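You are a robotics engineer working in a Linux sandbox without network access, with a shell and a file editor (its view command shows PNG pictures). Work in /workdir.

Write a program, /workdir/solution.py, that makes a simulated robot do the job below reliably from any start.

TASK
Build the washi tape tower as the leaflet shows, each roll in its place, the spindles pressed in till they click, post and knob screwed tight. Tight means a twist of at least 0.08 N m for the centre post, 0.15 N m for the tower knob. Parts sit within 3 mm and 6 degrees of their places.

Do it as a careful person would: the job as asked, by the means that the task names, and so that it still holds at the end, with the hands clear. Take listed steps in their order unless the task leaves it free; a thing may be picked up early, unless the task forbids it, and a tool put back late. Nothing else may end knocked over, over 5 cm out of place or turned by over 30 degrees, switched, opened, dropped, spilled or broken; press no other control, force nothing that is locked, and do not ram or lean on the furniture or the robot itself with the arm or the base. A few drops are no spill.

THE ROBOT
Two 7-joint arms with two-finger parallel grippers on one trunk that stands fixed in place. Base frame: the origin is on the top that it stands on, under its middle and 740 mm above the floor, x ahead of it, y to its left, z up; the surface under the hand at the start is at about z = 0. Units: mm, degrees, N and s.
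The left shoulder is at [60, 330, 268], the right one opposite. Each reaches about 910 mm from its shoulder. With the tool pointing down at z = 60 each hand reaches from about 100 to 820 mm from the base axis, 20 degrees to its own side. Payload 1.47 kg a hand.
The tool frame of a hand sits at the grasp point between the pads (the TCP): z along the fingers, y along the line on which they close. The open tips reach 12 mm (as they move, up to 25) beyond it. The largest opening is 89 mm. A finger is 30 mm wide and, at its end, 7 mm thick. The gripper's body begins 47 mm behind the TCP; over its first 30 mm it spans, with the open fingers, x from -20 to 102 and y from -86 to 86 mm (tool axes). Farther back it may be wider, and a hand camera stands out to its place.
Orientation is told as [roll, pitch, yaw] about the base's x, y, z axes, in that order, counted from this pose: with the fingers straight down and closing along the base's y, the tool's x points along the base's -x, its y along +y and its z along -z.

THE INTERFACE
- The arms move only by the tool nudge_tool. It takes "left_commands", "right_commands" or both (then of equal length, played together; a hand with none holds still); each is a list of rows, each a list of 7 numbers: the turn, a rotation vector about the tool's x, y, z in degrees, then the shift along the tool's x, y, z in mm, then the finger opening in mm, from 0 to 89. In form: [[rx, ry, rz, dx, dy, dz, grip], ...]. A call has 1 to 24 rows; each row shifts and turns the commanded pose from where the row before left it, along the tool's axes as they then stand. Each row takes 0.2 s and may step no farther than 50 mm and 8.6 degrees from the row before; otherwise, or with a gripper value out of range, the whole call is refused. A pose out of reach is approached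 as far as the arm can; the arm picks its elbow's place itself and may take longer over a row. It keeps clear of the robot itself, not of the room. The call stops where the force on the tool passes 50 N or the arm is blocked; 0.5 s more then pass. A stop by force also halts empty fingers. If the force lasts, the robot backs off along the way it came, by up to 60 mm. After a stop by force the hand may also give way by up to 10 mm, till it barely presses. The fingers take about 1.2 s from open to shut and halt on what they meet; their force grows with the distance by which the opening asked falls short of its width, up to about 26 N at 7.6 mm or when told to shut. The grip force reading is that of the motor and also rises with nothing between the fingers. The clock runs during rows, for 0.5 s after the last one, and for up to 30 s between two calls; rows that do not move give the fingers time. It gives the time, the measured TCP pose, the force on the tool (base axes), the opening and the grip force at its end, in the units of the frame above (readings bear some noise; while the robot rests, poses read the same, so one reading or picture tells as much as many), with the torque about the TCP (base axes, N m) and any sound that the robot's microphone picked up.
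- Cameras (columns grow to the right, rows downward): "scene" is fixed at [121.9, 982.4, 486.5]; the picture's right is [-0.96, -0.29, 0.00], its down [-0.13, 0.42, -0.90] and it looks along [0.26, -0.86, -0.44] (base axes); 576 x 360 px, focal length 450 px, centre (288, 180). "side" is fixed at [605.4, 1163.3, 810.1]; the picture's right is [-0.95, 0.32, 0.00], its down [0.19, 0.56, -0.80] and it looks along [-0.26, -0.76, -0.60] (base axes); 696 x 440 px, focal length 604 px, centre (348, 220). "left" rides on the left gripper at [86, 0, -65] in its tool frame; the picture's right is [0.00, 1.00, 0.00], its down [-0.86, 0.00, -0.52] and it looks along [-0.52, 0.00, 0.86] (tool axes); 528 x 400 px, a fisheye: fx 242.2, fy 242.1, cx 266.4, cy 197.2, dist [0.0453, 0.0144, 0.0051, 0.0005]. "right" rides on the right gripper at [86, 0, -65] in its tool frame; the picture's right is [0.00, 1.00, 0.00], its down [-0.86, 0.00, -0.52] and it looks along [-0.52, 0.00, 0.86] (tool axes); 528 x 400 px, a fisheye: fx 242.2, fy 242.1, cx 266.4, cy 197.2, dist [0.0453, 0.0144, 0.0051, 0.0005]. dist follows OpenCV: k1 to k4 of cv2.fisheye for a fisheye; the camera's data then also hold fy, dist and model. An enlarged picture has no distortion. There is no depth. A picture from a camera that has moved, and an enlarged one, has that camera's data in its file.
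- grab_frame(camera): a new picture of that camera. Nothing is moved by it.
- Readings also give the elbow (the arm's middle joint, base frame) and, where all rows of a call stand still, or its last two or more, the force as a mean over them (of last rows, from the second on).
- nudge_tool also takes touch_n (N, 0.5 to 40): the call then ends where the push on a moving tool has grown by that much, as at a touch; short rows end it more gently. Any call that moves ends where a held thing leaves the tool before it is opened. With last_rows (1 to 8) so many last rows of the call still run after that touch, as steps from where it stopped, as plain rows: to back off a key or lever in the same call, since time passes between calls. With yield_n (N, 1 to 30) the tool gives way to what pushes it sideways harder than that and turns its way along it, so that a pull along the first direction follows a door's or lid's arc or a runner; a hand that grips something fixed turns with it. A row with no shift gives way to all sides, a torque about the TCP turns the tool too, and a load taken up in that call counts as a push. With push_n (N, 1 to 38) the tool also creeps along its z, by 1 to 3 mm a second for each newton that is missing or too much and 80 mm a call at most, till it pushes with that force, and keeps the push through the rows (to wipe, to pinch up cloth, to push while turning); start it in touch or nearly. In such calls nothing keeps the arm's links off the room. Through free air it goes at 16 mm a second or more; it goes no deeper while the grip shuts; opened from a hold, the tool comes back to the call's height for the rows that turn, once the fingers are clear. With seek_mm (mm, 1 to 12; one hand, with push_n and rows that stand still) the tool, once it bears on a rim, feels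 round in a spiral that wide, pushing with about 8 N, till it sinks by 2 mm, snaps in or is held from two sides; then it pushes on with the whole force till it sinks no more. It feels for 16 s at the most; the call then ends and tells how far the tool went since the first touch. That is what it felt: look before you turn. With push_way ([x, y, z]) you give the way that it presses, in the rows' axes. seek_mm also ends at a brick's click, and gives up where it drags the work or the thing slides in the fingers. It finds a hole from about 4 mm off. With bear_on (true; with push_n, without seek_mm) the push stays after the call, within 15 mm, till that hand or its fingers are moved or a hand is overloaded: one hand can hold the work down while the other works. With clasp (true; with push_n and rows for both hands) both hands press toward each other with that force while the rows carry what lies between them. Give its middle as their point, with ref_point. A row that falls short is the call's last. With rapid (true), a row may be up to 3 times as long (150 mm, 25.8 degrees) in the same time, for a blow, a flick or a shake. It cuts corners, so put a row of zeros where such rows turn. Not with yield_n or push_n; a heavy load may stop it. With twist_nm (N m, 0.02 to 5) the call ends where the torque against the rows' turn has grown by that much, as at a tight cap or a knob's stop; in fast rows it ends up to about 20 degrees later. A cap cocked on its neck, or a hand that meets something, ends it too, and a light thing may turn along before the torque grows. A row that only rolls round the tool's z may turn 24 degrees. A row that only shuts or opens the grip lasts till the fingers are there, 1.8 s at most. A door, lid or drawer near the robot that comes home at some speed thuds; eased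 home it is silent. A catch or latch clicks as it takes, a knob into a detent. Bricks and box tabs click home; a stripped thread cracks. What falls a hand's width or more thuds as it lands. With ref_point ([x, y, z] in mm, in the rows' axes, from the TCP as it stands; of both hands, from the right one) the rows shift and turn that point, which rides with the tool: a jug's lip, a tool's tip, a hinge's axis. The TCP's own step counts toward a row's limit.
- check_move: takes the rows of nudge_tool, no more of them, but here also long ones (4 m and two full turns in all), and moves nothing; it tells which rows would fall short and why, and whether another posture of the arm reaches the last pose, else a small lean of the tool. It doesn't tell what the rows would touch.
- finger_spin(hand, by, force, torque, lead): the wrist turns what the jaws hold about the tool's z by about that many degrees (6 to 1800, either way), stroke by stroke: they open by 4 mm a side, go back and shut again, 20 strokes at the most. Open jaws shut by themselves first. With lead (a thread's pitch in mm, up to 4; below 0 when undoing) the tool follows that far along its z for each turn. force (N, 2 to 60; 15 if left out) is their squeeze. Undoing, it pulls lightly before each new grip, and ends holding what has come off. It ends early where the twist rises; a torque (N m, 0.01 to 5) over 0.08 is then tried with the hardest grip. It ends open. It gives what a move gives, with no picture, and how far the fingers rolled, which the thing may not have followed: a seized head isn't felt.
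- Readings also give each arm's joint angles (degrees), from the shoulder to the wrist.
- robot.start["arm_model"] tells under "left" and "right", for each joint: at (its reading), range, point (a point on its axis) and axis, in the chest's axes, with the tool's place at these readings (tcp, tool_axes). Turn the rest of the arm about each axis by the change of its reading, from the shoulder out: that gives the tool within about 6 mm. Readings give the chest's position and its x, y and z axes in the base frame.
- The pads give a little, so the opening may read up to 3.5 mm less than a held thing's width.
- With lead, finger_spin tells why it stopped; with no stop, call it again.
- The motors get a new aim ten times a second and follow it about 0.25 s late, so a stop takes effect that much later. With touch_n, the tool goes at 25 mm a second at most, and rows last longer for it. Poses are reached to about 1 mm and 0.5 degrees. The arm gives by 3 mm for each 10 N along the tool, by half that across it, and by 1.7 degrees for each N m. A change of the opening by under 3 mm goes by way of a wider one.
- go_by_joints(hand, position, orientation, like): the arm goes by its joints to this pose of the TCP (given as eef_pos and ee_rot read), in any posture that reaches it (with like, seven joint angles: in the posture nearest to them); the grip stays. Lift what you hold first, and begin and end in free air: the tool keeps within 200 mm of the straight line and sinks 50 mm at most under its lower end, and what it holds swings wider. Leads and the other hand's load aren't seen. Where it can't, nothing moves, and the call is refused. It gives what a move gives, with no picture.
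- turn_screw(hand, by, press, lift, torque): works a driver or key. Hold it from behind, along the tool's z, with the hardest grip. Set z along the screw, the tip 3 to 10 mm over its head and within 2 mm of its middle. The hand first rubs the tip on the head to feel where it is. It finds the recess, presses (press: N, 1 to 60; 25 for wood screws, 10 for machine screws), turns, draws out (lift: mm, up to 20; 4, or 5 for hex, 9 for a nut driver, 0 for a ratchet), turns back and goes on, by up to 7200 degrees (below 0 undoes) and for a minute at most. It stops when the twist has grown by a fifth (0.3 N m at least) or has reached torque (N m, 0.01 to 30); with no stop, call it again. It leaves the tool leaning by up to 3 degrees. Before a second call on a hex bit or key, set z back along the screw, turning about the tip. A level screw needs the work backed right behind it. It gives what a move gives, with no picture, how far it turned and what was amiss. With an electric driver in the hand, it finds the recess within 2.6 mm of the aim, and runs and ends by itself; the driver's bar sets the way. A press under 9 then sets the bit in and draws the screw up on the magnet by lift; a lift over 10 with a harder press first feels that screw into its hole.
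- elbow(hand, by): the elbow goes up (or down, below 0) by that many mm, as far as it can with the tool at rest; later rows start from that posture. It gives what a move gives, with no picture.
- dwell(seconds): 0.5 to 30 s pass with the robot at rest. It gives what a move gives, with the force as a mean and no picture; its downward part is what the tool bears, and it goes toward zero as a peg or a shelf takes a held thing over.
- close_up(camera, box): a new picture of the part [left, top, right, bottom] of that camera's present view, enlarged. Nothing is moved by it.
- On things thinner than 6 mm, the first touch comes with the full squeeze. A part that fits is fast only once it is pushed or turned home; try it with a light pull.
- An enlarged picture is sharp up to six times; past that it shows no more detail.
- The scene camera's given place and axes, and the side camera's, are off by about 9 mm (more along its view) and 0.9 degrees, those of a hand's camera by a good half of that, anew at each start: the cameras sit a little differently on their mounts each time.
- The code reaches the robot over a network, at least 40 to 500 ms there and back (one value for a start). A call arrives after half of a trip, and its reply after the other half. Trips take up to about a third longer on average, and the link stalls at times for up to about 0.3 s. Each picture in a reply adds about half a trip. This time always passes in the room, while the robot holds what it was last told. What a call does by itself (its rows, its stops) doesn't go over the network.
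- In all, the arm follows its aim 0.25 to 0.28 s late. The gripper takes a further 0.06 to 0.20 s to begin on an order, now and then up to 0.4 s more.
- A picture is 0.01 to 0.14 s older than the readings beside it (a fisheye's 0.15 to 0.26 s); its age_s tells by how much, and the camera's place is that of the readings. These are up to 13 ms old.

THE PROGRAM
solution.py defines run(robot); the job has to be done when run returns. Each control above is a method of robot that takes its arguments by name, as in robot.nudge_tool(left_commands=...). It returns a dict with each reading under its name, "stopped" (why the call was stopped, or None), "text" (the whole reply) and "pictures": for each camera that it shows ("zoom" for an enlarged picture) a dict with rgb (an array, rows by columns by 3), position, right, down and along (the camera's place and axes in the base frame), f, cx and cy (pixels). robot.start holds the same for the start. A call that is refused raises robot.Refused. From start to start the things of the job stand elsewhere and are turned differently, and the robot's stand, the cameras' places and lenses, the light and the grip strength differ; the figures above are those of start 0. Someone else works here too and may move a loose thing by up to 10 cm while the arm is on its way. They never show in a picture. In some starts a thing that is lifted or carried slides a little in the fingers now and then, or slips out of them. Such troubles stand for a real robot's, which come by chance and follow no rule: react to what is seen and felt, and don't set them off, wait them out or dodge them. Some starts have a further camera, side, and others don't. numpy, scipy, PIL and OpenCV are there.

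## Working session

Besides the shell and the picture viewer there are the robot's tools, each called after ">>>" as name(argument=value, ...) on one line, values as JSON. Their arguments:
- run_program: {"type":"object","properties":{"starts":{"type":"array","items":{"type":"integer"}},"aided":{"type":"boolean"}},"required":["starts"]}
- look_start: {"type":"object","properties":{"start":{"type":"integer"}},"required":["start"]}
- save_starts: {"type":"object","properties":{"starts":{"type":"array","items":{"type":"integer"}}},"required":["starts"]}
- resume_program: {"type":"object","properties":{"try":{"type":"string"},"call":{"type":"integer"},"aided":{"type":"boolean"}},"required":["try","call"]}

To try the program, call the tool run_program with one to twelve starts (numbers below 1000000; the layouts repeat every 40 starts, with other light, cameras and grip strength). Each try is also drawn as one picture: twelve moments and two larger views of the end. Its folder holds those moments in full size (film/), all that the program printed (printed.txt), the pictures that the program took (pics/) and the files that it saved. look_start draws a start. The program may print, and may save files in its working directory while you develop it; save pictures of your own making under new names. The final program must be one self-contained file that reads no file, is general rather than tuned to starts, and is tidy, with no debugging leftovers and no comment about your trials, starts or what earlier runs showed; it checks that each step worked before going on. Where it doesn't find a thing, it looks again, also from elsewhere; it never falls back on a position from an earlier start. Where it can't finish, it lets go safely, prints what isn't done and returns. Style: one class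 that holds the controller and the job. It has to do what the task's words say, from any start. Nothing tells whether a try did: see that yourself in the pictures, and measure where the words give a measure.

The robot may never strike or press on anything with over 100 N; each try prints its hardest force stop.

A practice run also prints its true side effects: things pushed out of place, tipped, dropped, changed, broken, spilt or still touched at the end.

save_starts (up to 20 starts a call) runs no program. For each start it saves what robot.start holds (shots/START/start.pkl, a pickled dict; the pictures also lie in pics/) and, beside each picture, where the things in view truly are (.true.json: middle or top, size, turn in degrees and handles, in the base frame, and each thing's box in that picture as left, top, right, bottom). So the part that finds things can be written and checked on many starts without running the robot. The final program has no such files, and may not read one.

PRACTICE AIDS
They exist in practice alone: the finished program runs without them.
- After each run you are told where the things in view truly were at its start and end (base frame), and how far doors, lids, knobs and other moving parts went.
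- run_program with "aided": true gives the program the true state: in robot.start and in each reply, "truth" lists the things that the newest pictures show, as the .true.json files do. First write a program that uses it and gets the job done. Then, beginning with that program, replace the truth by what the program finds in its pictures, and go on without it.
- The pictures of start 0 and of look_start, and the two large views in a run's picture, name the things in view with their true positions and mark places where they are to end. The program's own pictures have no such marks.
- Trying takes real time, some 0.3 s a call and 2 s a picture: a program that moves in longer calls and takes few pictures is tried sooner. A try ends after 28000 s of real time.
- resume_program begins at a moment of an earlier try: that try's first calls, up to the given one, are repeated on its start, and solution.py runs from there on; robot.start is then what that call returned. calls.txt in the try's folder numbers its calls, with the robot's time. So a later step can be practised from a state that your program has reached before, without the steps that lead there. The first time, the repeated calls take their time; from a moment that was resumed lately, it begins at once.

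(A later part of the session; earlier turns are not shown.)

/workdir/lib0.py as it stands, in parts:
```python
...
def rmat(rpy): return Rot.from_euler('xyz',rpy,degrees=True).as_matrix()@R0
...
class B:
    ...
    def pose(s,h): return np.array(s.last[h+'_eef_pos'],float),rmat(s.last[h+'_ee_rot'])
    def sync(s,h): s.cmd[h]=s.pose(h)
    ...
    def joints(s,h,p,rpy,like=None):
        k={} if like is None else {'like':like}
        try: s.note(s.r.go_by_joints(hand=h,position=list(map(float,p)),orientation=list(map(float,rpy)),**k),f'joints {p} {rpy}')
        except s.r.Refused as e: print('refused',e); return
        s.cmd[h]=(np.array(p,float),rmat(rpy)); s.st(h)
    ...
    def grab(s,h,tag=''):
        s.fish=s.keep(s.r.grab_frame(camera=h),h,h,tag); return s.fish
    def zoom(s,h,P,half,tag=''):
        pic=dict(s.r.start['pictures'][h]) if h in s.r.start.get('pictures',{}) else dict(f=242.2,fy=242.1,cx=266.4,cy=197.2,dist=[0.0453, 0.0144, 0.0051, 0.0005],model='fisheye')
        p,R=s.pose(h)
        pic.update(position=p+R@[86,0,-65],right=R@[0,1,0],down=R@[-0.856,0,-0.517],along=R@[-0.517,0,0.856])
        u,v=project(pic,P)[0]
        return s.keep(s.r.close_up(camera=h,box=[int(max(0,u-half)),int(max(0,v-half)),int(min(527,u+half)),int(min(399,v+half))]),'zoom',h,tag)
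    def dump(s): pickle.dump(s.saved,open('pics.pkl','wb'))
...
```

```bash
cd /workdir; d=$(ls -d runs/* | tail -1); cat $d/printed.txt | grep -v keys | sed -e "s/'left_mean force[^']*', //" -e 's/ J \[.*,\(.*\)\]/ J7\1/' | paste - - | cut -c1-330; grep keys $d/printed.txt | sort | uniq | head -5
```

```text
press | ['time: 23.0', 'right_mean force: [-2.77, -3.74, 8.15]'] None	    right [367.9, 117.2, 76.8] [0.0, 0.1, 0.0] F [-2.5, -4.1, 10.0] M [-0.19, 0.11, 0.01] gap 15.9 26.3 J7 -123.0
turn | ['time: 26.4'] None	    right [368.2, 117.1, 76.2] [0.0, -0.1, 120.1] F [-3.0, -2.8, 7.6] M [-0.12, -0.03, 0.01] gap 15.9 25.8 J7 101.3
open | ['time: 28.4', 'right_mean force: [-0.29, -0.34, -0.21]'] None	    right [368.0, 117.0, 76.1] [0.0, -0.1, 119.8] F [0.0, 0.4, -0.2] M [-0.02, -0.02, 0.0] gap 25.9 0.0 J7 101.5
back | ['time: 32.0'] None	    right [368.3, 117.8, 71.2] [0.1, 0.2, 0.3] F [0.6, -0.1, 0.6] M [-0.01, 0.01, 0.04] gap 25.9 0.1 J7 -120.5
shut | ['time: 33.7', 'right_mean force: [-0.3, 0.08, -0.01]'] None	    right [368.7, 117.1, 71.3] [0.0, 0.2, 0.0] F [-0.8, 0.2, 0.4] M [-0.05, 0.02, -0.02] gap 15.9 25.8 J7 -120.3
turn | ['time: 37.2'] None	    right [367.9, 117.4, 70.5] [-0.1, -0.2, 120.0] F [-3.3, -2.0, 8.6] M [-0.1, 0.06, -0.01] gap 15.9 26.0 J7 103.5
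open | ['time: 39.0', 'right_mean force: [-0.32, -0.04, 0.33]'] None	    right [367.8, 117.1, 70.4] [-0.1, -0.1, 120.0] F [0.2, -0.3, -1.4] M [-0.01, 0.0, 0.01] gap 25.7 0.0 J7 103.6
back | ['time: 42.4'] None	    right [367.8, 117.2, 65.7] [0.3, -0.1, 0.3] F [0.3, 0.6, 0.0] M [-0.02, -0.03, 0.03] gap 25.7 0.0 J7 -117.7
shut | ['time: 44.3', 'right_mean force: [-0.02, 0.01, -0.05]'] None	    right [368.2, 116.8, 65.8] [0.3, -0.1, 0.0] F [-0.7, -0.3, -0.3] M [0.02, 0.01, 0.04] gap 16.0 26.2 J7 -117.4
turn | ['time: 47.8'] None	    right [368.3, 117.1, 65.0] [0.1, 0.0, 120.1] F [-4.7, -4.4, 8.7] M [-0.18, 0.1, 0.0] gap 16.0 25.8 J7 105.1
open | ['time: 49.7', 'right_mean force: [-0.13, 0.12, 0.21]'] None	    right [368.3, 117.1, 65.0] [0.1, 0.0, 119.9] F [-0.1, -0.5, -0.2] M [0.02, -0.01, 0.0] gap 25.9 0.0 J7 105.2
back | ['time: 53.3'] None	    right [368.0, 117.5, 59.8] [-0.1, -0.2, 0.3] F [-0.5, 0.5, 0.1] M [-0.03, -0.02, 0.02] gap 25.9 0.1 J7 -114.7
shut | ['time: 55.1', 'right_mean force: [-0.08, -0.38, 0.16]'] None	    right [368.3, 117.2, 59.8] [-0.2, -0.2, 0.0] F [-0.3, -2.8, 0.0] M [0.02, -0.02, -0.04] gap 16.2 26.0 J7 -114.6
turn | ['time: 58.5'] None	    right [368.2, 117.0, 59.2] [-0.1, -0.2, 119.9] F [-3.7, -4.3, 9.4] M [-0.13, 0.03, 0.01] gap 16.2 26.2 J7 106.3
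open | ['time: 60.3', 'right_mean force: [-0.41, -0.23, 0.22]'] None	    right [368.2, 116.8, 59.2] [-0.1, -0.2, 120.0] F [-0.7, 0.2, 0.0] M [-0.01, -0.02, -0.02] gap 26.2 0.1 J7 106.3
back | ['time: 64.0'] None	    right [368.6, 117.4, 54.4] [0.2, 0.2, 0.2] F [0.2, -1.0, -0.4] M [0.01, -0.03, 0.02] gap 26.2 0.0 J7 -112.6
shut | ['time: 65.8', 'right_mean force: [-0.36, -0.34, 0.11]'] None	    right [368.5, 117.2, 54.3] [0.1, 0.2, 0.2] F [-0.2, -0.8, -0.4] M [-0.04, -0.01, -0.03] gap 15.9 26.5 J7 -112.6
turn | ['time: 69.1'] None	    right [368.3, 117.3, 53.5] [0.1, 0.2, 120.0] F [-3.8, -5.8, 9.7] M [-0.15, 0.03, -0.01] gap 15.9 26.7 J7 107.8
open | ['time: 71.6', 'right_mean force: [-0.2, -0.23, -0.01]'] None	    right [368.2, 117.2, 53.5] [0.1, 0.2, 120.0] F [0.2, 0.1, 0.0] M [-0.03, -0.04, -0.02] gap 26.2 0.0 J7 107.8
back | ['time: 75.0'] None	    right [369.2, 117.7, 53.7] [0.6, -0.6, 0.2] F [-2.3, -4.5, 9.1] M [0.22, -0.12, -0.05] gap 26.2 0.1 J7 -110.4
shut | ['time: 76.5', 'right_mean force: [-2.53, -4.96, 9.71]'] None	    right [369.3, 117.4, 53.7] [0.2, -0.6, 0.3] F [-1.6, -4.9, 9.7] M [0.03, -0.09, -0.01] gap 16.0 25.9 J7 -110.3
turn | ['time: 80.0'] None	    right [369.0, 119.7, 53.0] [0.1, -0.5, 120.5] F [-1.0, -0.4, 8.9] M [0.0, 0.5, -0.03] gap 16.0 25.4 J7 108.0
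open | ['time: 82.1', 'right_mean force: [-0.09, 0.04, 0.71]'] None	    right [369.0, 119.5, 53.1] [0.2, -0.6, 120.2] F [0.2, -1.5, 1.1] M [-0.01, 0.0, 0.0] gap 26.1 0.1 J7 108.2
back | ['time: 85.6'] None	    right [370.4, 118.8, 53.7] [0.6, -0.5, 0.3] F [-0.6, -2.8, 11.0] M [0.13, -0.04, -0.03] gap 26.1 0.0 J7 -109.2
shut | ['time: 87.4', 'right_mean force: [-1.37, -3.95, 11.72]'] None	    right [370.5, 118.5, 53.6] [0.2, -0.6, -0.1] F [-1.3, -3.9, 12.6] M [-0.03, -0.06, -0.01] gap 15.9 25.4 J7 -108.6
turn | ['time: 90.8'] None	    right [368.9, 119.5, 53.1] [0.1, -0.5, 120.2] F [-1.2, -0.6, 8.3] M [0.05, 0.22, 0.03] gap 15.9 25.9 J7 109.2
open | ['time: 93.0', 'right_mean force: [0.26, -0.34, 0.53]'] None	    right [368.9, 119.4, 53.2] [0.2, -0.5, 120.3] F [0.6, 0.3, 0.5] M [-0.01, 0.0, 0.01] gap 26.1 0.1 J7 109.1
back | ['time: 96.6'] None	    right [370.2, 118.7, 53.7] [0.4, -0.5, 0.0] F [-0.9, -3.1, 11.8] M [0.11, -0.04, -0.06] gap 26.1 0.1 J7 -107.9
shut | ['time: 98.4', 'right_mean force: [-0.83, -3.16, 10.48]'] None	    right [370.1, 118.5, 53.6] [0.2, -0.3, 0.1] F [-1.6, -4.0, 11.0] M [-0.07, 0.0, -0.02] gap 15.9 26.1 J7 -108.0
turn | ['time: 102.0'] None	    right [369.1, 119.4, 53.0] [0.1, -0.2, 120.2] F [-0.3, 1.2, 6.2] M [0.05, 0.25, -0.01] gap 15.9 26.4 J7 110.2
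open | ['time: 104.0', 'right_mean force: [0.16, -0.05, 0.15]'] None	    right [369.2, 119.4, 53.1] [0.2, -0.3, 120.2] F [0.7, 0.3, -0.2] M [-0.02, -0.01, -0.03] gap 25.8 0.0 J7 110.1
back | ['time: 107.5'] None	    right [370.3, 119.1, 53.6] [0.5, -0.3, 0.1] F [-0.8, -3.7, 10.3] M [0.17, 0.01, 0.04] gap 25.8 0.1 J7 -106.5
shut | ['time: 109.4', 'right_mean force: [-0.32, -2.71, 10.05]'] None	    right [370.3, 118.8, 53.6] [0.1, -0.3, 0.1] F [-0.7, -2.4, 10.2] M [0.01, -0.03, 0.01] gap 16.3 25.7 J7 -106.4
rest | ['time: 111.6', 'right_mean force: [-0.23, -2.5, 10.31]'] None	    right [370.3, 118.8, 53.6] [0.1, -0.3, 0.1] F [-0.1, -2.3, 11.1] M [0.03, -0.04, -0.02] gap 16.3 25.4 J7 -106.4
rest | ['time: 113.9', 'right_mean force: [-0.06, -2.41, 10.34]'] None	    right [370.3, 118.8, 53.6] [0.1, -0.3, 0.1] F [-0.6, -3.7, 9.9] M [0.06, 0.01, -0.01] gap 16.3 25.7 J7 -106.4
rest | ['time: 116.0', 'right_mean force: [-0.33, -2.4, 10.27]'] None	    right [370.3, 118.8, 53.6] [0.1, -0.3, 0.1] F [-0.1, -2.5, 10.0] M [0.02, 0.0, 0.01] gap 16.3 25.7 J7 -106.4
press | ['time: 118.0', 'right_mean force: [-1.38, -3.98, 14.49]'] None	    right [370.3, 118.9, 53.6] [0.1, -0.3, 0.1] F [-1.0, -4.0, 13.3] M [-0.02, 0.06, 0.0] gap 16.3 25.5 J7 -106.4
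tighten | ['time: 119.9', 'right_mean force: [-1.73, -4.6, 15.65]'] None	    right [370.4, 118.9, 53.5] [0.2, -0.3, -2.7] F [-1.3, -5.4, 15.5] M [-0.12, -0.04, -0.01] gap 16.3 26.3 J7 -103.9
tighten | ['time: 122.0', 'right_mean force: [-1.07, -4.26, 14.73]'] None	    right [370.4, 118.9, 53.5] [0.2, -0.3, -5.7] F [-1.3, -4.2, 16.7] M [-0.17, -0.08, -0.03] gap 16.3 26.0 J7 -101.2
tighten | ['time: 124.1', 'right_mean force: [-1.43, -4.31, 15.18]'] None	    right [370.4, 118.9, 53.5] [0.2, -0.3, -8.7] F [-1.6, -6.0, 15.4] M [-0.12, -0.08, -0.03] gap 16.3 25.2 J7 -98.5
tighten | ['time: 126.2', 'right_mean force: [-1.08, -4.22, 14.74]'] None	    right [370.4, 118.9, 53.5] [0.2, -0.3, -11.9] F [-1.9, -4.3, 14.4] M [-0.12, -0.06, 0.0] gap 16.3 25.7 J7 -95.6
tighten | ['time: 128.2', 'right_mean force: [-2.18, -4.86, 15.79]'] None	    right [370.4, 118.9, 53.5] [0.2, -0.3, -14.8] F [-1.2, -5.3, 15.8] M [-0.13, -0.03, 0.02] gap 16.3 25.5 J7 -92.9
tighten | ['time: 130.2', 'right_mean force: [-1.48, -4.44, 14.9]'] None	    right [370.4, 118.9, 53.5] [0.2, -0.3, -17.9] F [-1.7, -4.5, 15.6] M [-0.14, -0.07, 0.01] gap 16.3 26.0 J7 -90.2
tighten | ['time: 132.2', 'right_mean force: [-1.41, -4.25, 14.68]'] None	    right [370.4, 118.9, 53.5] [0.1, -0.2, -21.0] F [-0.5, -3.7, 14.2] M [-0.14, -0.08, 0.04] gap 16.3 25.6 J7 -87.4
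tighten | ['time: 134.1', 'right_mean force: [-1.79, -4.76, 15.41]'] None	    right [370.4, 119.0, 53.5] [0.1, -0.2, -23.9] F [-0.6, -5.2, 16.7] M [-0.13, -0.06, -0.03] gap 16.3 25.6 J7 -84.7
tighten | ['time: 136.2', 'right_mean force: [-2.02, -4.81, 15.46]'] None	    right [370.4, 119.0, 53.5] [0.1, -0.2, -26.6] F [-0.9, -5.8, 16.5] M [-0.16, -0.06, 0.01] gap 16.3 25.9 J7 -82.3
tighten | ['time: 138.3', 'right_mean force: [-1.58, -4.58, 14.88]'] None	    right [370.4, 119.0, 53.5] [0.1, -0.2, -29.8] F [-3.0, -5.1, 15.3] M [-0.12, -0.04, 0.03] gap 16.3 26.1 J7 -79.4
tighten | ['time: 140.3', 'right_mean force: [-1.14, -4.06, 14.28]'] None	    right [370.4, 119.0, 53.5] [0.1, -0.2, -32.7] F [-0.9, -3.5, 13.8] M [-0.16, -0.08, 0.01] gap 16.3 26.0 J7 -76.8
tighten | ['time: 142.4', 'right_mean force: [-1.29, -3.64, 14.34]'] None	    right [370.4, 119.0, 53.4] [0.2, -0.3, -35.8] F [-1.8, -4.0, 14.2] M [-0.21, 0.16, 0.01] gap 16.3 26.3 J7 -73.9
tighten | ['time: 144.4', 'right_mean force: [-1.47, -3.73, 14.79]'] None	    right [370.3, 119.0, 53.4] [0.2, -0.3, -38.7] F [-1.5, -4.4, 13.4] M [-0.17, 0.11, 0.02] gap 16.3 26.2 J7 -71.2
tighten | ['time: 146.4', 'right_mean force: [-1.5, -4.74, 15.08]'] None	    right [370.4, 119.1, 53.4] [0.2, -0.3, -41.9] F [-2.0, -4.6, 15.8] M [-0.17, -0.02, 0.0] gap 16.3 25.9 J7 -68.4
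undo | ['time: 148.2', 'right_mean force: [-1.5, -4.2, 15.97]'] None	    right [370.4, 119.1, 53.4] [0.2, -0.3, -40.0] F [-1.1, -3.8, 15.2] M [-0.22, 0.16, -0.03] gap 16.3 25.8 J7 -70.1
undo | ['time: 150.1', 'right_mean force: [-2.65, -5.07, 15.8]'] None	    right [370.5, 119.2, 53.4] [0.1, -0.2, -38.1] F [-2.1, -5.1, 15.7] M [-0.13, -0.03, 0.01] gap 16.3 26.0 J7 -71.9
undo | ['time: 151.9', 'right_mean force: [-1.45, -3.54, 14.87]'] None	    right [370.4, 119.2, 53.4] [0.2, -0.3, -36.2] F [-1.0, -3.8, 13.5] M [-0.21, 0.12, -0.01] gap 16.3 25.9 J7 -73.5
undo | ['time: 153.8', 'right_mean force: [-1.75, -4.85, 14.89]'] None	    right [370.5, 119.3, 53.4] [0.2, -0.2, -33.9] F [-1.9, -4.5, 16.2] M [-0.16, -0.02, 0.01] gap 16.3 26.0 J7 -75.6
undo | ['time: 155.7', 'right_mean force: [-1.48, -5.23, 15.71]'] None	    right [370.6, 119.4, 53.4] [0.1, -0.2, -32.1] F [-1.9, -4.4, 15.5] M [-0.16, -0.04, 0.0] gap 16.3 26.3 J7 -77.3
undo | ['time: 157.5', 'right_mean force: [0.02, -3.74, 15.11]'] None	    right [370.6, 119.4, 53.5] [0.2, -0.2, -30.2] F [-1.3, -3.9, 15.4] M [-0.14, -0.02, -0.01] gap 16.3 25.7 J7 -78.9
undo | ['time: 159.4', 'right_mean force: [-0.52, -3.76, 15.12]'] None	    right [370.6, 119.5, 53.5] [0.2, -0.2, -28.1] F [-1.2, -3.8, 15.4] M [-0.18, -0.01, 0.0] gap 16.3 25.8 J7 -80.9
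undo | ['time: 161.2', 'right_mean force: [-0.14, -3.6, 15.63]'] None	    right [370.6, 119.5, 53.5] [0.2, -0.2, -26.2] F [-0.1, -3.4, 14.8] M [-0.14, 0.0, 0.02] gap 16.3 26.4 J7 -82.5
undo | ['time: 163.0', 'right_mean force: [-0.08, -3.49, 15.14]'] None	    right [370.6, 119.6, 53.5] [0.2, -0.2, -24.2] F [-0.1, -4.0, 15.7] M [-0.17, -0.02, -0.03] gap 16.3 26.2 J7 -84.3
undo | ['time: 164.8', 'right_mean force: [-0.21, -3.83, 15.53]'] None	    right [370.6, 119.6, 53.5] [0.2, -0.2, -22.3] F [-1.5, -3.7, 14.7] M [-0.18, -0.05, -0.03] gap 16.3 26.2 J7 -86.1
undo | ['time: 166.6', 'right_mean force: [-0.19, -1.54, 14.45]'] None	    right [370.6, 119.7, 53.7] [0.2, -0.2, -20.1] F [-0.9, -1.5, 14.8] M [-0.22, -0.05, -0.02] gap 16.3 26.1 J7 -88.1
undo | ['time: 168.4', 'right_mean force: [-0.49, -2.06, 15.64]'] None	    right [370.6, 119.7, 53.7] [0.2, -0.2, -18.0] F [-1.3, -2.7, 17.2] M [-0.26, 0.0, -0.02] gap 16.3 26.1 J7 -89.9
undo | ['time: 170.2', 'right_mean force: [-0.31, -1.48, 14.68]'] None	    right [370.7, 119.7, 53.7] [0.2, -0.2, -16.1] F [0.7, -1.7, 15.1] M [-0.2, -0.04, -0.02] gap 16.3 25.9 J7 -91.6
undo | ['time: 172.0', 'right_mean force: [0.17, -2.03, 15.39]'] None	    right [370.7, 119.8, 53.7] [0.2, -0.2, -14.2] F [-1.5, -2.6, 16.6] M [-0.23, 0.03, -0.02] gap 16.3 25.9 J7 -93.3
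undo | ['time: 173.8', 'right_mean force: [-0.18, -2.01, 15.78]'] None	    right [370.7, 119.8, 53.7] [0.3, -0.2, -12.0] F [0.0, -3.3, 16.3] M [-0.23, 0.01, 0.0] gap 16.3 25.9 J7 -95.4
undo | ['time: 175.7', 'right_mean force: [-0.09, -1.95, 15.79]'] None	    right [370.7, 119.9, 53.7] [0.3, -0.2, -10.1] F [-0.3, -2.4, 16.1] M [-0.22, 0.03, 0.0] gap 16.3 26.0 J7 -97.1
undo | ['time: 177.5', 'right_mean force: [0.38, -1.63, 14.7]'] None	    right [370.7, 119.9, 53.7] [0.3, -0.2, -8.1] F [0.4, -0.8, 15.6] M [-0.23, -0.02, -0.01] gap 16.3 26.0 J7 -98.9
undo | ['time: 179.4', 'right_mean force: [-0.17, -1.88, 15.53]'] None	    right [370.7, 120.0, 53.7] [0.3, -0.2, -6.1] F [-1.2, -2.8, 16.2] M [-0.25, 0.0, -0.03] gap 16.3 25.5 J7 -100.6
undo | ['time: 181.2', 'right_mean force: [-0.16, -1.75, 15.53]'] None	    right [370.7, 120.0, 53.7] [0.3, -0.2, -4.1] F [-0.4, -2.4, 16.7] M [-0.23, 0.0, -0.03] gap 16.3 25.9 J7 -102.5
undo | ['time: 183.1', 'right_mean force: [0.09, -1.53, 15.33]'] None	    right [370.7, 120.0, 53.7] [0.3, -0.2, -2.2] F [-0.2, -1.6, 14.8] M [-0.18, -0.02, -0.02] gap 16.3 25.9 J7 -104.2
      keys ['stopped', 'text', 'time', 'truth', 'pictures'] {'right_mean force': [-0.02, 0.01, -0.05]}
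      keys ['stopped', 'text', 'time', 'truth', 'pictures'] {'right_mean force': [-0.06, -2.41, 10.34]}
      keys ['stopped', 'text', 'time', 'truth', 'pictures'] {'right_mean force': [-0.08, -0.38, 0.16]}
      keys ['stopped', 'text', 'time', 'truth', 'pictures'] {'right_mean force': [-0.08, -3.49, 15.14]}
      keys ['stopped', 'text', 'time', 'truth', 'pictures'] {'right_mean force': [-0.09, -1.95, 15.79]}
```

```bash
cd /workdir; cat >> lib0.py <<'E'
class X(B):
    def N(s,h,rows,tag=None,**k):
        r=s.last=s.r.nudge_tool(**{h+'_commands':rows},**k)
        if tag: s.line(h,tag)
        return r
    def line(s,h,tag):
        r=s.last; ex=[l for l in r['text'].split('\n') if not any(k in l.split(':')[0] for k in('time','joint','elbow','chest','ee_rot','eef_pos','force','moment','gap'))]
        print(tag,r[h+'_eef_pos'],r[h+'_ee_rot'],'F',r.get(h+'_mean force',r[h+'_force']),'M',r[h+'_moment'],'g',r[h+'_finger_gap'],[e[:90] for e in ex] or '')
    def Z(s,h,n=1): return [[0,0,0,0,0,0,s.grip[h]]]*n
    def shift(s,h,d,n=1,still=3,tag=None,**k):
        R=s.pose(h)[1]
        return s.N(h,[[0,0,0,*map(float,R.T@np.array(d,float)/n),s.grip[h]]]*n+s.Z(h,still),tag,**k)
    def go(s,h,p,rpy=None,step=30,tag=None,grip=None,**k):
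        s.sync(h); p=np.array(p,float); R=s.cmd[h][1] if rpy is None else rmat(rpy)
        rows=s.rows(h,p,R,step,grip)+s.Z(h,1)
        for i in range(0,len(rows),24):
            s.N(h,rows[i:i+24],None,**k)
            if s.last['stopped']: break
        if tag: s.line(h,tag)
    def fine(s,h,p,rpy,tag=None):
        s.go(h,p,rpy)
        for i in range(3):
            if np.linalg.norm(s.pose(h)[0]-p)<0.35: break
            s.go(h,p,rpy)
            if tag: s.line(h,tag)
    def press(s,h,f,tag=None,it=4):
        for i in range(it):
            F=np.array(s.last.get(h+'_mean force',s.last[h+'_force']))
            s.shift(h,[F[0]*.12,F[1]*.12,np.clip((F[2]-f)*.35,-3,5)],still=4,tag=tag)
    def torque(s,h,n=6):
        m=[]
        for i in range(n): s.last=s.r.dwell(seconds=0.5); m.append(s.last[h+'_moment'][2])
        return round(float(np.mean(m)),3)
E
cp lib0.py solution.py; cat >> solution.py <<'E'
def run(robot):
    b=X(robot); h='right'; b.grip[h]=0
    b.press(h,8,'press')
    for i in range(9):
        r=b.N(h,[[0,0,20,0,0,20/360,0]]*12+b.Z(h,2),'turn',twist_nm=0.1)
        if r['stopped']: break
        p=b.pose(h)[0]
        b.press(h,0,it=2)
        b.N(h,[[0,0,0,0,0,0,26]]+[[0,0,-20,0,0,0,26]]*12+[[0,0,0,0,0,0,0]]+b.Z(h,3),'regrip')
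        b.press(h,8,it=3)
    print(b.torque(h))
    b.press(h,12,'press',it=2)
    for i in range(12):
        b.N(h,[[0,0,1,0,0,0,0]]*2); print('t',b.last[h+'_ee_rot'][2],b.torque(h,4),b.last['text'].count('sound'),end=' | ')
    for i in range(15):
        b.N(h,[[0,0,-1,0,0,0,0]]*2); print('u',b.last[h+'_ee_rot'][2],b.torque(h,4),end=' | ')
    b.line(h,'end')
E
```

```text
(no output)
```

>>> resume_program(try="006_start0", call=12, aided=true)

```text
start 0: the program ran to its end; ended at 351 s after 183 calls; force stops 0; side effects: tower post is still touched; picture: runs/008_start0/film.png
truly, at the start (base frame, mm): tape tower base middle [368.0, 117.0, 13.0], turned -85.0 degrees; three-armed plate middle [178.0, -109.0, 5.0], turned -83.0 degrees; maple washi roll middle [236.0, 106.0, 8.0], turned -20.0 degrees; striped washi roll middle [197.0, 172.0, 8.0], turned -91.0 degrees; daisy washi roll middle [376.0, 431.0, 8.0], turned 7.0 degrees; spotted washi roll middle [502.0, 482.0, 8.0], turned -114.0 degrees; fern washi roll middle [300.0, 246.0, 8.0], turned 179.0 degrees; striped washi roll middle [493.0, 197.0, 8.0], turned 85.0 degrees; starry washi roll middle [191.0, 263.0, 8.0], turned -119.0 degrees; spotted washi roll middle [180.0, 381.0, 8.0], turned 82.0 degrees; maple washi roll middle [100.0, 455.0, 15.0], turned -4.0 degrees; fern washi roll middle [302.0, 339.0, 8.0], turned 175.0 degrees; starry washi roll middle [379.0, 298.0, 8.0], turned -84.0 degrees; centre post middle [493.0, -18.0, 46.0], turned -97.0 degrees; tape spindle middle [328.0, -130.0, 41.0], turned 93.0 degrees; tape spindle middle [438.0, -246.0, 41.0], turned -15.0 degrees
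truly, at the end (base frame, mm): tape tower base middle [367.0, 115.0, 13.0], turned -84.0 degrees; three-armed plate middle [178.0, -109.0, 5.0], turned -83.0 degrees; maple washi roll middle [236.0, 106.0, 8.0], turned -20.0 degrees; striped washi roll middle [197.0, 172.0, 8.0], turned -91.0 degrees; daisy washi roll middle [376.0, 431.0, 8.0], turned 7.0 degrees; spotted washi roll middle [502.0, 482.0, 8.0], turned -114.0 degrees; fern washi roll middle [300.0, 246.0, 8.0], turned 179.0 degrees; striped washi roll middle [493.0, 197.0, 8.0], turned 85.0 degrees; starry washi roll middle [191.0, 263.0, 8.0], turned -119.0 degrees; spotted washi roll middle [180.0, 381.0, 8.0], turned 82.0 degrees; maple washi roll middle [100.0, 455.0, 15.0], turned -4.0 degrees; fern washi roll middle [302.0, 339.0, 8.0], turned 175.0 degrees; starry washi roll middle [379.0, 298.0, 8.0], turned -84.0 degrees; centre post middle [367.0, 115.0, 57.0], turned -86.0 degrees; tape spindle middle [328.0, -130.0, 41.0], turned 93.0 degrees; tape spindle middle [438.0, -246.0, 41.0], turned -15.0 degrees
press [367.9, 117.2, 76.8] [0.0, 0.1, -0.1] F [-1.4, -1.79, 4.16] M [-0.11, 0.06, 0.01] g 15.9 
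press [367.9, 117.2, 76.8] [0.0, 0.1, 0.0] F [-2.72, -3.16, 7.68] M [-0.19, 0.05, 0.01] g 15.9 
press [367.9, 117.3, 76.8] [0.0, 0.1, -0.1] F [-2.6, -3.16, 7.59] M [-0.16, 0.1, 0.0] g 15.9 
press [367.9, 117.2, 76.8] [0.1, 0.0, 0.0] F [-1.09, -0.57, 6.27] M [-0.15, 0.09, 0.0] g 15.9 
turn [368.2, 116.9, 76.0] [-0.3, -0.2, 120.1] F [-0.81, -0.98, 6.84] M [-0.1, 0.07, 0.0] g 15.9 
regrip [366.3, 116.8, 75.3] [-0.1, -0.3, 0.2] F [-0.49, 0.91, 0.18] M [0.04, 0.0, 0.02] g 15.9 
turn [368.9, 115.4, 74.4] [-0.2, -0.2, 119.8] F [-1.48, -3.41, 9.42] M [-0.09, 0.02, 0.02] g 15.9 
regrip [366.6, 116.3, 73.5] [0.0, -0.1, 0.1] F [-0.02, 1.24, 0.15] M [0.1, 0.01, 0.01] g 15.9 
turn [368.2, 115.5, 72.7] [-0.3, 0.1, 120.0] F [-1.08, -1.57, 7.15] M [-0.04, 0.07, 0.01] g 15.9 
regrip [366.5, 115.8, 71.7] [-0.2, 0.0, -0.2] F [0.11, 0.22, 0.14] M [-0.03, -0.03, 0.01] g 15.9 
turn [367.2, 115.3, 71.0] [-0.1, -0.1, 120.0] F [-1.3, -2.67, 7.39] M [-0.07, 0.09, 0.01] g 15.9 
regrip [366.1, 114.6, 70.0] [0.0, 0.2, 0.1] F [-0.52, 1.07, 0.16] M [0.04, 0.0, 0.01] g 15.9 
turn [367.0, 114.3, 69.3] [-0.2, 0.0, 120.0] F [-0.21, -1.84, 7.18] M [-0.01, 0.06, 0.0] g 15.9 
regrip [365.5, 113.9, 68.7] [-0.2, 0.1, 0.2] F [0.04, 0.04, -0.16] M [-0.02, 0.0, -0.01] g 15.9 
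turn [365.8, 113.5, 67.9] [-0.1, 0.1, 124.9] F [-2.32, -4.6, 10.51] M [-0.04, 0.04, -0.09] g 15.3 ['stopped in row 14 (right hand): the torque grew by the amount asked; the commanded pose is']
-0.033
press [365.9, 113.6, 67.9] [0.0, 0.0, 124.9] F [-2.64, -2.81, 5.82] M [-0.11, 0.09, -0.01] g 15.3 
press [366.0, 113.6, 67.9] [0.0, -0.1, 124.9] F [-4.12, -2.69, 9.33] M [-0.15, 0.13, -0.03] g 15.3 
t 123.5 0.068 0 | t 121.5 0.088 0 | t 119.6 0.09 0 | t 117.3 0.097 0 | t 115.5 0.102 0 | t 113.7 0.138 0 | t 111.3 0.105 0 | t 109.4 0.115 0 | t 107.3 0.105 0 | t 105.4 0.062 0 | t 103.3 0.017 0 | t 101.4 0.053 0 | u 102.8 -0.1 | u 104.7 -0.07 | u 106.7 -0.092 | u 108.8 -0.058 | u 110.7 -0.06 | u 113.0 -0.048 | u 114.9 -0.045 | u 116.9 -0.075 | u 118.8 -0.075 | u 120.5 -0.103 | u 122.8 -0.133 | u 124.5 -0.098 | u 126.8 -0.097 | u 128.6 -0.098 | u 130.4 -0.1 | end [367.7, 114.5, 66.6] [-0.4, 0.1, 130.7] F [-0.67, -1.31, 6.05] M [0.04, 0.11, -0.11] g 16.0
```

```bash
cd /workdir; d=$(ls -d runs/* | tail -1); head -n -8 $d/printed.txt
```

```text
press [367.9, 117.2, 76.8] [0.0, 0.1, -0.1] F [-1.4, -1.79, 4.16] M [-0.11, 0.06, 0.01] g 15.9 
press [367.9, 117.2, 76.8] [0.0, 0.1, 0.0] F [-2.72, -3.16, 7.68] M [-0.19, 0.05, 0.01] g 15.9 
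press [367.9, 117.3, 76.8] [0.0, 0.1, -0.1] F [-2.6, -3.16, 7.59] M [-0.16, 0.1, 0.0] g 15.9 
press [367.9, 117.2, 76.8] [0.1, 0.0, 0.0] F [-1.09, -0.57, 6.27] M [-0.15, 0.09, 0.0] g 15.9 
turn [368.2, 116.9, 76.0] [-0.3, -0.2, 120.1] F [-0.81, -0.98, 6.84] M [-0.1, 0.07, 0.0] g 15.9 
regrip [366.3, 116.8, 75.3] [-0.1, -0.3, 0.2] F [-0.49, 0.91, 0.18] M [0.04, 0.0, 0.02] g 15.9 
turn [368.9, 115.4, 74.4] [-0.2, -0.2, 119.8] F [-1.48, -3.41, 9.42] M [-0.09, 0.02, 0.02] g 15.9 
regrip [366.6, 116.3, 73.5] [0.0, -0.1, 0.1] F [-0.02, 1.24, 0.15] M [0.1, 0.01, 0.01] g 15.9 
turn [368.2, 115.5, 72.7] [-0.3, 0.1, 120.0] F [-1.08, -1.57, 7.15] M [-0.04, 0.07, 0.01] g 15.9 
regrip [366.5, 115.8, 71.7] [-0.2, 0.0, -0.2] F [0.11, 0.22, 0.14] M [-0.03, -0.03, 0.01] g 15.9 
turn [367.2, 115.3, 71.0] [-0.1, -0.1, 120.0] F [-1.3, -2.67, 7.39] M [-0.07, 0.09, 0.01] g 15.9 
```

```bash
cd /workdir; grep -n dwell runs/008_start0/calls.txt | head -2; cat >> lib0.py <<'E'
    def truth(s,*names):
        T=s.r.grab_frame(camera='side')['truth']
        return [(t['centre'],t['yaw'],t['tilt']) for t in T if any(n in t['name'] for n in names)]
E
cp lib0.py solution.py; cat >> solution.py <<'E'
def run(robot):
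    b=X(robot); h='right'; b.grip[h]=0
    def T(): return [t[1] for t in b.truth('base','post')]
    print(T())
    for f in (0,5):
        b.press(h,0,it=2)
        b.N(h,[[0,0,0,0,0,0,26]]+b.Z(h,0)+[[0,0,0,0,0,0,0]]+b.Z(h,3),'regrip')
        if f: b.press(h,f,'press',it=3)
        for i in range(12):
            b.N(h,[[0,0,1.5,0,0,0,0]]*2); print('t',b.last[h+'_ee_rot'][2],b.torque(h,3),b.last[h+'_finger_gap'],T() if i%2 else '',end=' | ')
        b.line(h,'\nend')
    for i in range(14):
        b.N(h,[[0,0,-1.5,0,0,0,0]]*2); print('u',b.last[h+'_ee_rot'][2],b.torque(h,3),b.last[h+'_finger_gap'],T() if i%2 else '',end=' | ')
    b.line(h,'end')
E
```

```text
53:53 133.1 s dwell
54:54 134.6 s dwell
```

>>> resume_program(try="008_start0", call=52, aided=true)

```text
start 0: the program ran to its end; ended at 393 s after 181 calls; force stops 0; side effects: tower post is still touched; picture: runs/009_start0/film.png
truly, at the start (base frame, mm): tape tower base middle [368.0, 117.0, 13.0], turned -85.0 degrees; three-armed plate middle [178.0, -109.0, 5.0], turned -83.0 degrees; maple washi roll middle [236.0, 106.0, 8.0], turned -20.0 degrees; striped washi roll middle [197.0, 172.0, 8.0], turned -91.0 degrees; daisy washi roll middle [376.0, 431.0, 8.0], turned 7.0 degrees; spotted washi roll middle [502.0, 482.0, 8.0], turned -114.0 degrees; fern washi roll middle [300.0, 246.0, 8.0], turned 179.0 degrees; striped washi roll middle [493.0, 197.0, 8.0], turned 85.0 degrees; starry washi roll middle [191.0, 263.0, 8.0], turned -119.0 degrees; spotted washi roll middle [180.0, 381.0, 8.0], turned 82.0 degrees; maple washi roll middle [100.0, 455.0, 15.0], turned -4.0 degrees; fern washi roll middle [302.0, 339.0, 8.0], turned 175.0 degrees; starry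 washi roll middle [379.0, 298.0, 8.0], turned -84.0 degrees; centre post middle [493.0, -18.0, 46.0], turned -97.0 degrees; tape spindle middle [328.0, -130.0, 41.0], turned 93.0 degrees; tape spindle middle [438.0, -246.0, 41.0], turned -15.0 degrees
truly, at the end (base frame, mm): tape tower base middle [365.0, 116.0, 13.0], turned -119.0 degrees; three-armed plate middle [178.0, -109.0, 5.0], turned -83.0 degrees; maple washi roll middle [236.0, 106.0, 8.0], turned -20.0 degrees; striped washi roll middle [197.0, 172.0, 8.0], turned -91.0 degrees; daisy washi roll middle [376.0, 431.0, 8.0], turned 7.0 degrees; spotted washi roll middle [502.0, 482.0, 8.0], turned -114.0 degrees; fern washi roll middle [300.0, 246.0, 8.0], turned 179.0 degrees; striped washi roll middle [493.0, 197.0, 8.0], turned 85.0 degrees; starry washi roll middle [191.0, 263.0, 8.0], turned -119.0 degrees; spotted washi roll middle [180.0, 381.0, 8.0], turned 82.0 degrees; maple washi roll middle [100.0, 455.0, 15.0], turned -4.0 degrees; fern washi roll middle [302.0, 339.0, 8.0], turned 175.0 degrees; starry washi roll middle [379.0, 298.0, 8.0], turned -84.0 degrees; centre post middle [365.0, 116.0, 57.0], turned -103.0 degrees; tape spindle middle [328.0, -130.0, 41.0], turned 93.0 degrees; tape spindle middle [438.0, -246.0, 41.0], turned -15.0 degrees
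[-86.0, -90.0]
regrip [364.1, 114.6, 71.7] [0.2, -0.3, 123.0] F [-0.55, -0.42, -0.06] M [-0.01, 0.02, -0.05] g 15.5 
t 120.1 0.037 15.5  | t 117.3 0.07 15.5 [-91.0, -95.0] | t 114.2 0.1 15.5  | t 111.4 0.037 15.5 [-96.0, -101.0] | t 108.1 0.04 15.5  | t 105.1 0.047 15.5 [-102.0, -107.0] | t 102.3 0.067 15.5  | t 99.4 0.04 15.5 [-107.0, -112.0] | t 96.1 0.047 15.5  | t 93.1 0.063 15.5 [-112.0, -118.0] | t 90.3 0.087 15.5  | t 87.0 0.09 15.5 [-118.0, -124.0] | 
end [363.9, 115.1, 71.8] [0.1, -0.2, 87.0] F [-0.14, 0.13, 0.14] M [0.01, -0.05, 0.07] g 15.5 
regrip [364.1, 115.1, 71.8] [0.3, -0.2, 86.9] F [-0.17, 0.25, 0.41] M [0.03, -0.02, -0.03] g 15.5 
press [364.2, 115.1, 71.8] [0.3, -0.1, 86.9] F [-1.38, -1.51, 4.31] M [-0.02, 0.01, -0.03] g 15.5 
press [364.1, 115.1, 71.8] [0.2, -0.2, 86.9] F [0.03, -0.17, 3.71] M [0.0, 0.01, 0.01] g 15.5 
press [364.1, 115.1, 71.8] [0.2, -0.2, 86.9] F [0.25, -0.28, 3.52] M [-0.05, -0.01, 0.02] g 15.5 
t 84.4 0.1 15.5  | t 81.3 0.097 16.0 [-118.0, -129.0] | t 78.4 0.113 16.0  | t 75.4 0.103 16.0 [-118.0, -130.0] | t 72.3 0.113 16.0  | t 69.3 0.077 16.0 [-119.0, -130.0] | t 66.4 0.077 16.0  | t 63.2 0.103 15.5 [-119.0, -130.0] | t 60.5 0.087 15.5  | t 57.6 0.117 15.5 [-119.0, -131.0] | t 54.6 0.103 15.8  | t 51.4 0.123 15.8 [-120.0, -132.0] | 
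end [363.6, 115.0, 71.3] [0.2, 0.1, 51.3] F [-1.74, 0.35, 4.83] M [0.0, 0.03, 0.09] g 15.8 
u 53.8 -0.06 15.8  | u 56.8 -0.033 15.7 [-120.0, -132.0] | u 59.9 -0.07 15.7  | u 62.6 -0.07 15.7 [-119.0, -131.0] | u 65.6 -0.11 15.7  | u 68.4 -0.1 15.9 [-119.0, -126.0] | u 71.3 -0.107 15.9  | u 74.7 -0.103 15.9 [-119.0, -121.0] | u 77.5 -0.1 15.9  | u 80.5 -0.103 15.9 [-119.0, -115.0] | u 83.5 -0.05 15.9  | u 86.7 -0.073 15.9 [-119.0, -109.0] | u 89.7 -0.047 15.9  | u 92.7 -0.02 15.9 [-119.0, -103.0] | end [364.9, 115.0, 71.3] [0.1, -0.4, 92.7] F [0.85, 0.42, 3.84] M [-0.04, 0.01, 0.01] g 15.9
```

```bash
cd /workdir; cat > kin.py <<'E'
import pickle,numpy as np
from lib0 import *
d=pickle.load(open('shots/0/start.pkl','rb'))
def fk(m,q):
    R=np.eye(3);t=np.array([0,0,268.]);ax=[];pt=[]
    for a,p,dq in zip(np.array(m['axis']),np.array(m['point']),np.radians(q-np.array(m['at']))):
        ax.append(R@a);pt.append(R@p+t)
        S=cv2.Rodrigues(a/np.linalg.norm(a)*dq)[0]; t=t+R@(p-S@p); R=R@S
    return R@m['tcp']+t,R@np.array(m['tool_axes']).T,np.array(ax),np.array(pt)
def ik(m,p,R,q,lock=True):
    q=np.array(q,float);lo,hi=np.array(m['range']).T
    for i in range(100):
        P,Q,ax,pt=fk(m,q); e=np.r_[p-P,200*Rot.from_matrix(R@Q.T).as_rotvec()]
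        if np.linalg.norm(e)<.3: return q
        J=np.vstack([np.cross(ax,P-pt).T,200*ax.T])
        if lock: J[:,2]=0
        q=np.clip(q+np.clip(np.degrees(J.T@np.linalg.solve(J@J.T+100*np.eye(6),e)),-15,15),lo+2,hi-2)
if __name__=='__main__':
  np.set_printoptions(precision=1,suppress=True,linewidth=200)
  for h in('left','right'):
    m=d['arm_model'][h]; print(h,fk(m,np.zeros(7))[0],fk(m,np.zeros(7))[1].round(2).tolist(),fk(m,np.zeros(7))[2].round(2).tolist(),fk(m,np.zeros(7))[3].round(0).tolist())
  m=d['arm_model']['left']
  for tilt in(0,10,20,30):
   for z in(30,60,110,150,190,250,330):
    ok=[];q=[0,0,0,120,0,60,0]
    for r in range(400,40,-5):
        s=ik(m,np.array([60+r,330,z]),rmat([0,-tilt,180]),q)
        if s is None: break
        q=s;rmin=r
    q0=q;q=[0,0,0,120,0,60,0]
    for r in range(400,900,5):
        s=ik(m,np.array([60+r,330,z]),rmat([0,tilt,180]),q)
        if s is None: break
        q=s;rmax=r
    print(tilt,z,rmin,rmax,q0,q)
E
python3 kin.py
```

```text
left [ -41.1  329.9 1150.3] [[-1.0, -0.0, 0.0], [0.0, -1.0, -0.0], [0.0, -0.0, 1.0]] [[0.0, 0.0, -1.0], [0.0, 1.0, 0.0], [0.0, 0.0, -1.0], [-0.0, 1.0, 0.0], [0.0, 0.0, -1.0], [-0.0, 1.0, 0.0], [-0.0, 0.0, -1.0]] [[60.0, 330.0, 268.0], [60.0, 330.0, 268.0], [60.0, 330.0, 561.0], [113.0, 330.0, 561.0], [35.0, 330.0, 904.0], [35.0, 330.0, 904.0], [-41.0, 330.0, 1001.0]]
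right [ -41.  -330.  1150.3] [[-1.0, -0.0, 0.0], [0.0, -1.0, -0.0], [0.0, -0.0, 1.0]] [[0.0, 0.0, 1.0], [-0.0, 1.0, 0.0], [-0.0, -0.0, 1.0], [-0.0, 1.0, 0.0], [0.0, 0.0, 1.0], [-0.0, 1.0, -0.0], [0.0, -0.0, 1.0]] [[60.0, -330.0, 268.0], [60.0, -330.0, 268.0], [60.0, -330.0, 561.0], [112.0, -330.0, 561.0], [35.0, -330.0, 904.0], [35.0, -330.0, 904.0], [-41.0, -330.0, 1001.0]]
0 30 220 725 [  0.  -22.9   0.  179.    0.   23.9  -0. ] [-0.  77.1  0.  26.6  0.  76.3 -0. ]
0 60 215 720 [ -0. -35.   0. 179.   0.  36.  -0.] [-0.  69.4  0.  35.8  0.  74.7 -0. ]
0 110 190 715 [ -0.  -57.3   0.  179.    0.   58.3  -0. ] [-0.  64.9  0.  35.9  0.  79.2 -0. ]
0 150 145 710 [ -0.  -80.8   0.  178.6   0.   82.1  -0. ] [-0.  62.9  0.  33.   0.  84.1 -0. ]
0 190 45 700 [  -0.  -113.5    0.   173.7    0.   119.8   -0. ] [-0.  58.8  0.  33.8  0.  87.3 -0. ]
0 250 45 680 [  -0.  -100.1    0.   162.3    0.   117.8   -0. ] [-0.  52.7  0.  34.7  0.  92.5 -0. ]
0 330 45 645 [ -0.  -86.4   0.  146.5   0.  119.9  -0. ] [ -0.   46.8   0.   31.4   0.  101.8  -0. ]
10 30 175 765 [ -0.  -26.7   0.  179.    0.   37.7  -0. ] [-0.  76.   0.  31.4  0.  62.6 -0. ]
10 60 170 765 [ -0.  -38.2   0.  178.6   0.   49.6  -0. ] [-0.  73.7  0.  30.8  0.  65.5 -0. ]
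10 110 140 760 [ -0.  -61.3   0.  178.7   0.   72.6  -0. ] [-0.  67.5  0.  34.   0.  68.5 -0. ]
10 150 75 755 [ -0.  -92.    0.  178.9   0.  103.1  -0. ] [-0.  64.6  0.  32.8  0.  72.6 -0. ]
10 190 45 745 [ -0.  -97.5   0.  172.3   0.  115.1  -0. ] [-0.  59.5  0.  35.4  0.  75.1 -0. ]
10 250 45 730 [ -0.  -88.    0.  160.8   0.  117.3  -0. ] [-0.  56.8  0.  30.3  0.  82.9 -0. ]
10 330 45 695 [ -0.  -77.2   0.  144.8   0.  122.4  -0. ] [-0.  47.6  0.  33.   0.  89.4 -0. ]
20 30 130 800 [ -0.  -27.3   0.  179.    0.   48.4  -0. ] [-0.  75.6  0.  36.   0.  48.4 -0. ]
20 60 125 805 [ -0.  -38.7   0.  178.5   0.   60.2  -0. ] [-0.  78.8  0.  25.3  0.  55.9 -0. ]
20 110 95 800 [ -0.  -61.5   0.  178.4   0.   83.   -0. ] [-0.  69.3  0.  34.5  0.  56.1 -0. ]
20 150 45 795 [ -0.  -85.1   0.  177.6   0.  107.5  -0. ] [-0.  65.1  0.  35.7  0.  59.2 -0. ]
20 190 45 790 [ -0.  -81.8   0.  170.4   0.  111.4  -0. ] [-0.  63.1  0.  32.9  0.  64.  -0. ]
20 250 45 775 [ -0.  -76.3   0.  159.2   0.  117.1  -0. ] [-0.  57.7  0.  32.7  0.  69.6 -0. ]
20 330 45 745 [ -0.  -68.4   0.  143.5   0.  124.9  -0. ] [-0.  50.3  0.  32.4  0.  77.3 -0. ]
30 30 90 835 [ -0.  -23.7   0.  178.2   0.   55.5  -0. ] [-0.  82.9  0.  27.5  0.  39.6 -0. ]
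30 60 80 835 [ -0.  -37.    0.  179.    0.   68.1  -0. ] [-0.  77.1  0.  33.3  0.  39.6 -0. ]
30 110 55 835 [ -0.  -58.6   0.  178.6   0.   90.1  -0. ] [-0.  72.1  0.  34.3  0.  43.6 -0. ]
30 150 45 835 [ -0.  -66.2   0.  174.3   0.  101.9  -0. ] [-0.  71.5  0.  28.9  0.  49.6 -0. ]
30 190 45 830 [ -0.  -66.7   0.  167.9   0.  108.8  -0. ] [-0.  67.7  0.  29.4  0.  52.9 -0. ]
30 250 45 815 [ -0.  -64.9   0.  157.5   0.  117.4  -0. ] [-0.  58.9  0.  35.4  0.  55.6 -0. ]
30 330 45 790 [ -0.  -59.9   0.  142.4   0.  127.4  -0. ] [-0.  52.1  0.  34.3  0.  63.6 -0. ]
```

```bash
cd /workdir; cp lib0.py solution.py; cat >> solution.py <<'E'
def run(robot):
    b=X(robot)
    b.joints('left',[350,330,330],[0,0,-90],like=[0,-20,0,130,0,70,90])
    b.go('right',[380,-150,200],[0,0,0])
    b.go('left',[380,150,330],[0,-55,-90],tag='left')
    for yaw,g in ((0,89),(-90,89),(-90,56),(-90,42),(-90,26),(-180,42)):
        b.go('right',[380,-150,200],[0,0,yaw-(0 if yaw>-180 else -1)],grip=g); b.N('right',b.Z('right',6))
        p=b.zoom('left',[380,-150,285],95,'grip'); p['other']=b.pose('right'); p['g']=g
    b.go('right',[300,-300,300],[0,0,-90])
    b.go('left',[380,250,330],[0,-30,-45]); b.grab('left','leaf')
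    b.go('left',[380,0,330],[0,-30,20]); b.grab('left','leaf')
    b.go('left',[420,420,330],[0,-20,-60]); b.grab('left','leaf')
    b.dump()
E
```

```text
(no output)
```

>>> run_program(starts=[0], aided=true)

```text
start 0: the program ran to its end; ended at 57 s after 28 calls; force stops 0; side effects: none; picture: runs/010_start0/film.png
truly, at the start (base frame, mm): tape tower base middle [368.0, 117.0, 13.0], turned -85.0 degrees; three-armed plate middle [178.0, -109.0, 5.0], turned -83.0 degrees; maple washi roll middle [236.0, 106.0, 8.0], turned -20.0 degrees; striped washi roll middle [197.0, 172.0, 8.0], turned -91.0 degrees; daisy washi roll middle [376.0, 431.0, 8.0], turned 7.0 degrees; spotted washi roll middle [502.0, 482.0, 8.0], turned -114.0 degrees; fern washi roll middle [300.0, 246.0, 8.0], turned 179.0 degrees; striped washi roll middle [493.0, 197.0, 8.0], turned 85.0 degrees; starry washi roll middle [191.0, 263.0, 8.0], turned -119.0 degrees; spotted washi roll middle [180.0, 381.0, 8.0], turned 82.0 degrees; maple washi roll middle [100.0, 455.0, 15.0], turned -4.0 degrees; fern washi roll middle [302.0, 339.0, 8.0], turned 175.0 degrees; starry washi roll middle [379.0, 298.0, 8.0], turned -84.0 degrees; centre post middle [493.0, -18.0, 46.0], turned -97.0 degrees; tape spindle middle [328.0, -130.0, 41.0], turned 93.0 degrees; tape spindle middle [438.0, -246.0, 41.0], turned -15.0 degrees
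truly, at the end (base frame, mm): tape tower base middle [368.0, 117.0, 13.0], turned -85.0 degrees; three-armed plate middle [178.0, -109.0, 5.0], turned -83.0 degrees; maple washi roll middle [236.0, 106.0, 8.0], turned -20.0 degrees; striped washi roll middle [197.0, 172.0, 8.0], turned -91.0 degrees; daisy washi roll middle [376.0, 431.0, 8.0], turned 7.0 degrees; spotted washi roll middle [502.0, 482.0, 8.0], turned -114.0 degrees; fern washi roll middle [300.0, 246.0, 8.0], turned 179.0 degrees; striped washi roll middle [493.0, 197.0, 8.0], turned 85.0 degrees; starry washi roll middle [191.0, 263.0, 8.0], turned -119.0 degrees; spotted washi roll middle [180.0, 381.0, 8.0], turned 82.0 degrees; maple washi roll middle [100.0, 455.0, 15.0], turned -4.0 degrees; fern washi roll middle [302.0, 339.0, 8.0], turned 175.0 degrees; starry washi roll middle [379.0, 298.0, 8.0], turned -84.0 degrees; centre post middle [493.0, -18.0, 46.0], turned -97.0 degrees; tape spindle middle [328.0, -130.0, 41.0], turned 93.0 degrees; tape spindle middle [438.0, -246.0, 41.0], turned -15.0 degrees
joints [350, 330, 330] [0, 0, -90] | ['time: 5.5'] None
    left [349.8, 329.7, 330.0] [0.0, 0.0, -89.7] F [-0.4, 0.3, 0.0] M [-0.02, 0.01, 0.02] gap 88.8 0.0 J [-2.6, -37.1, 1.8, 132.7, 1.1, 84.4, 89.0]
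left [379.6, 150.6, 329.7] [0.3, -54.9, -90.4] F [0.3, -0.9, -0.2] M [0.04, -0.03, -0.03] g 88.8
```

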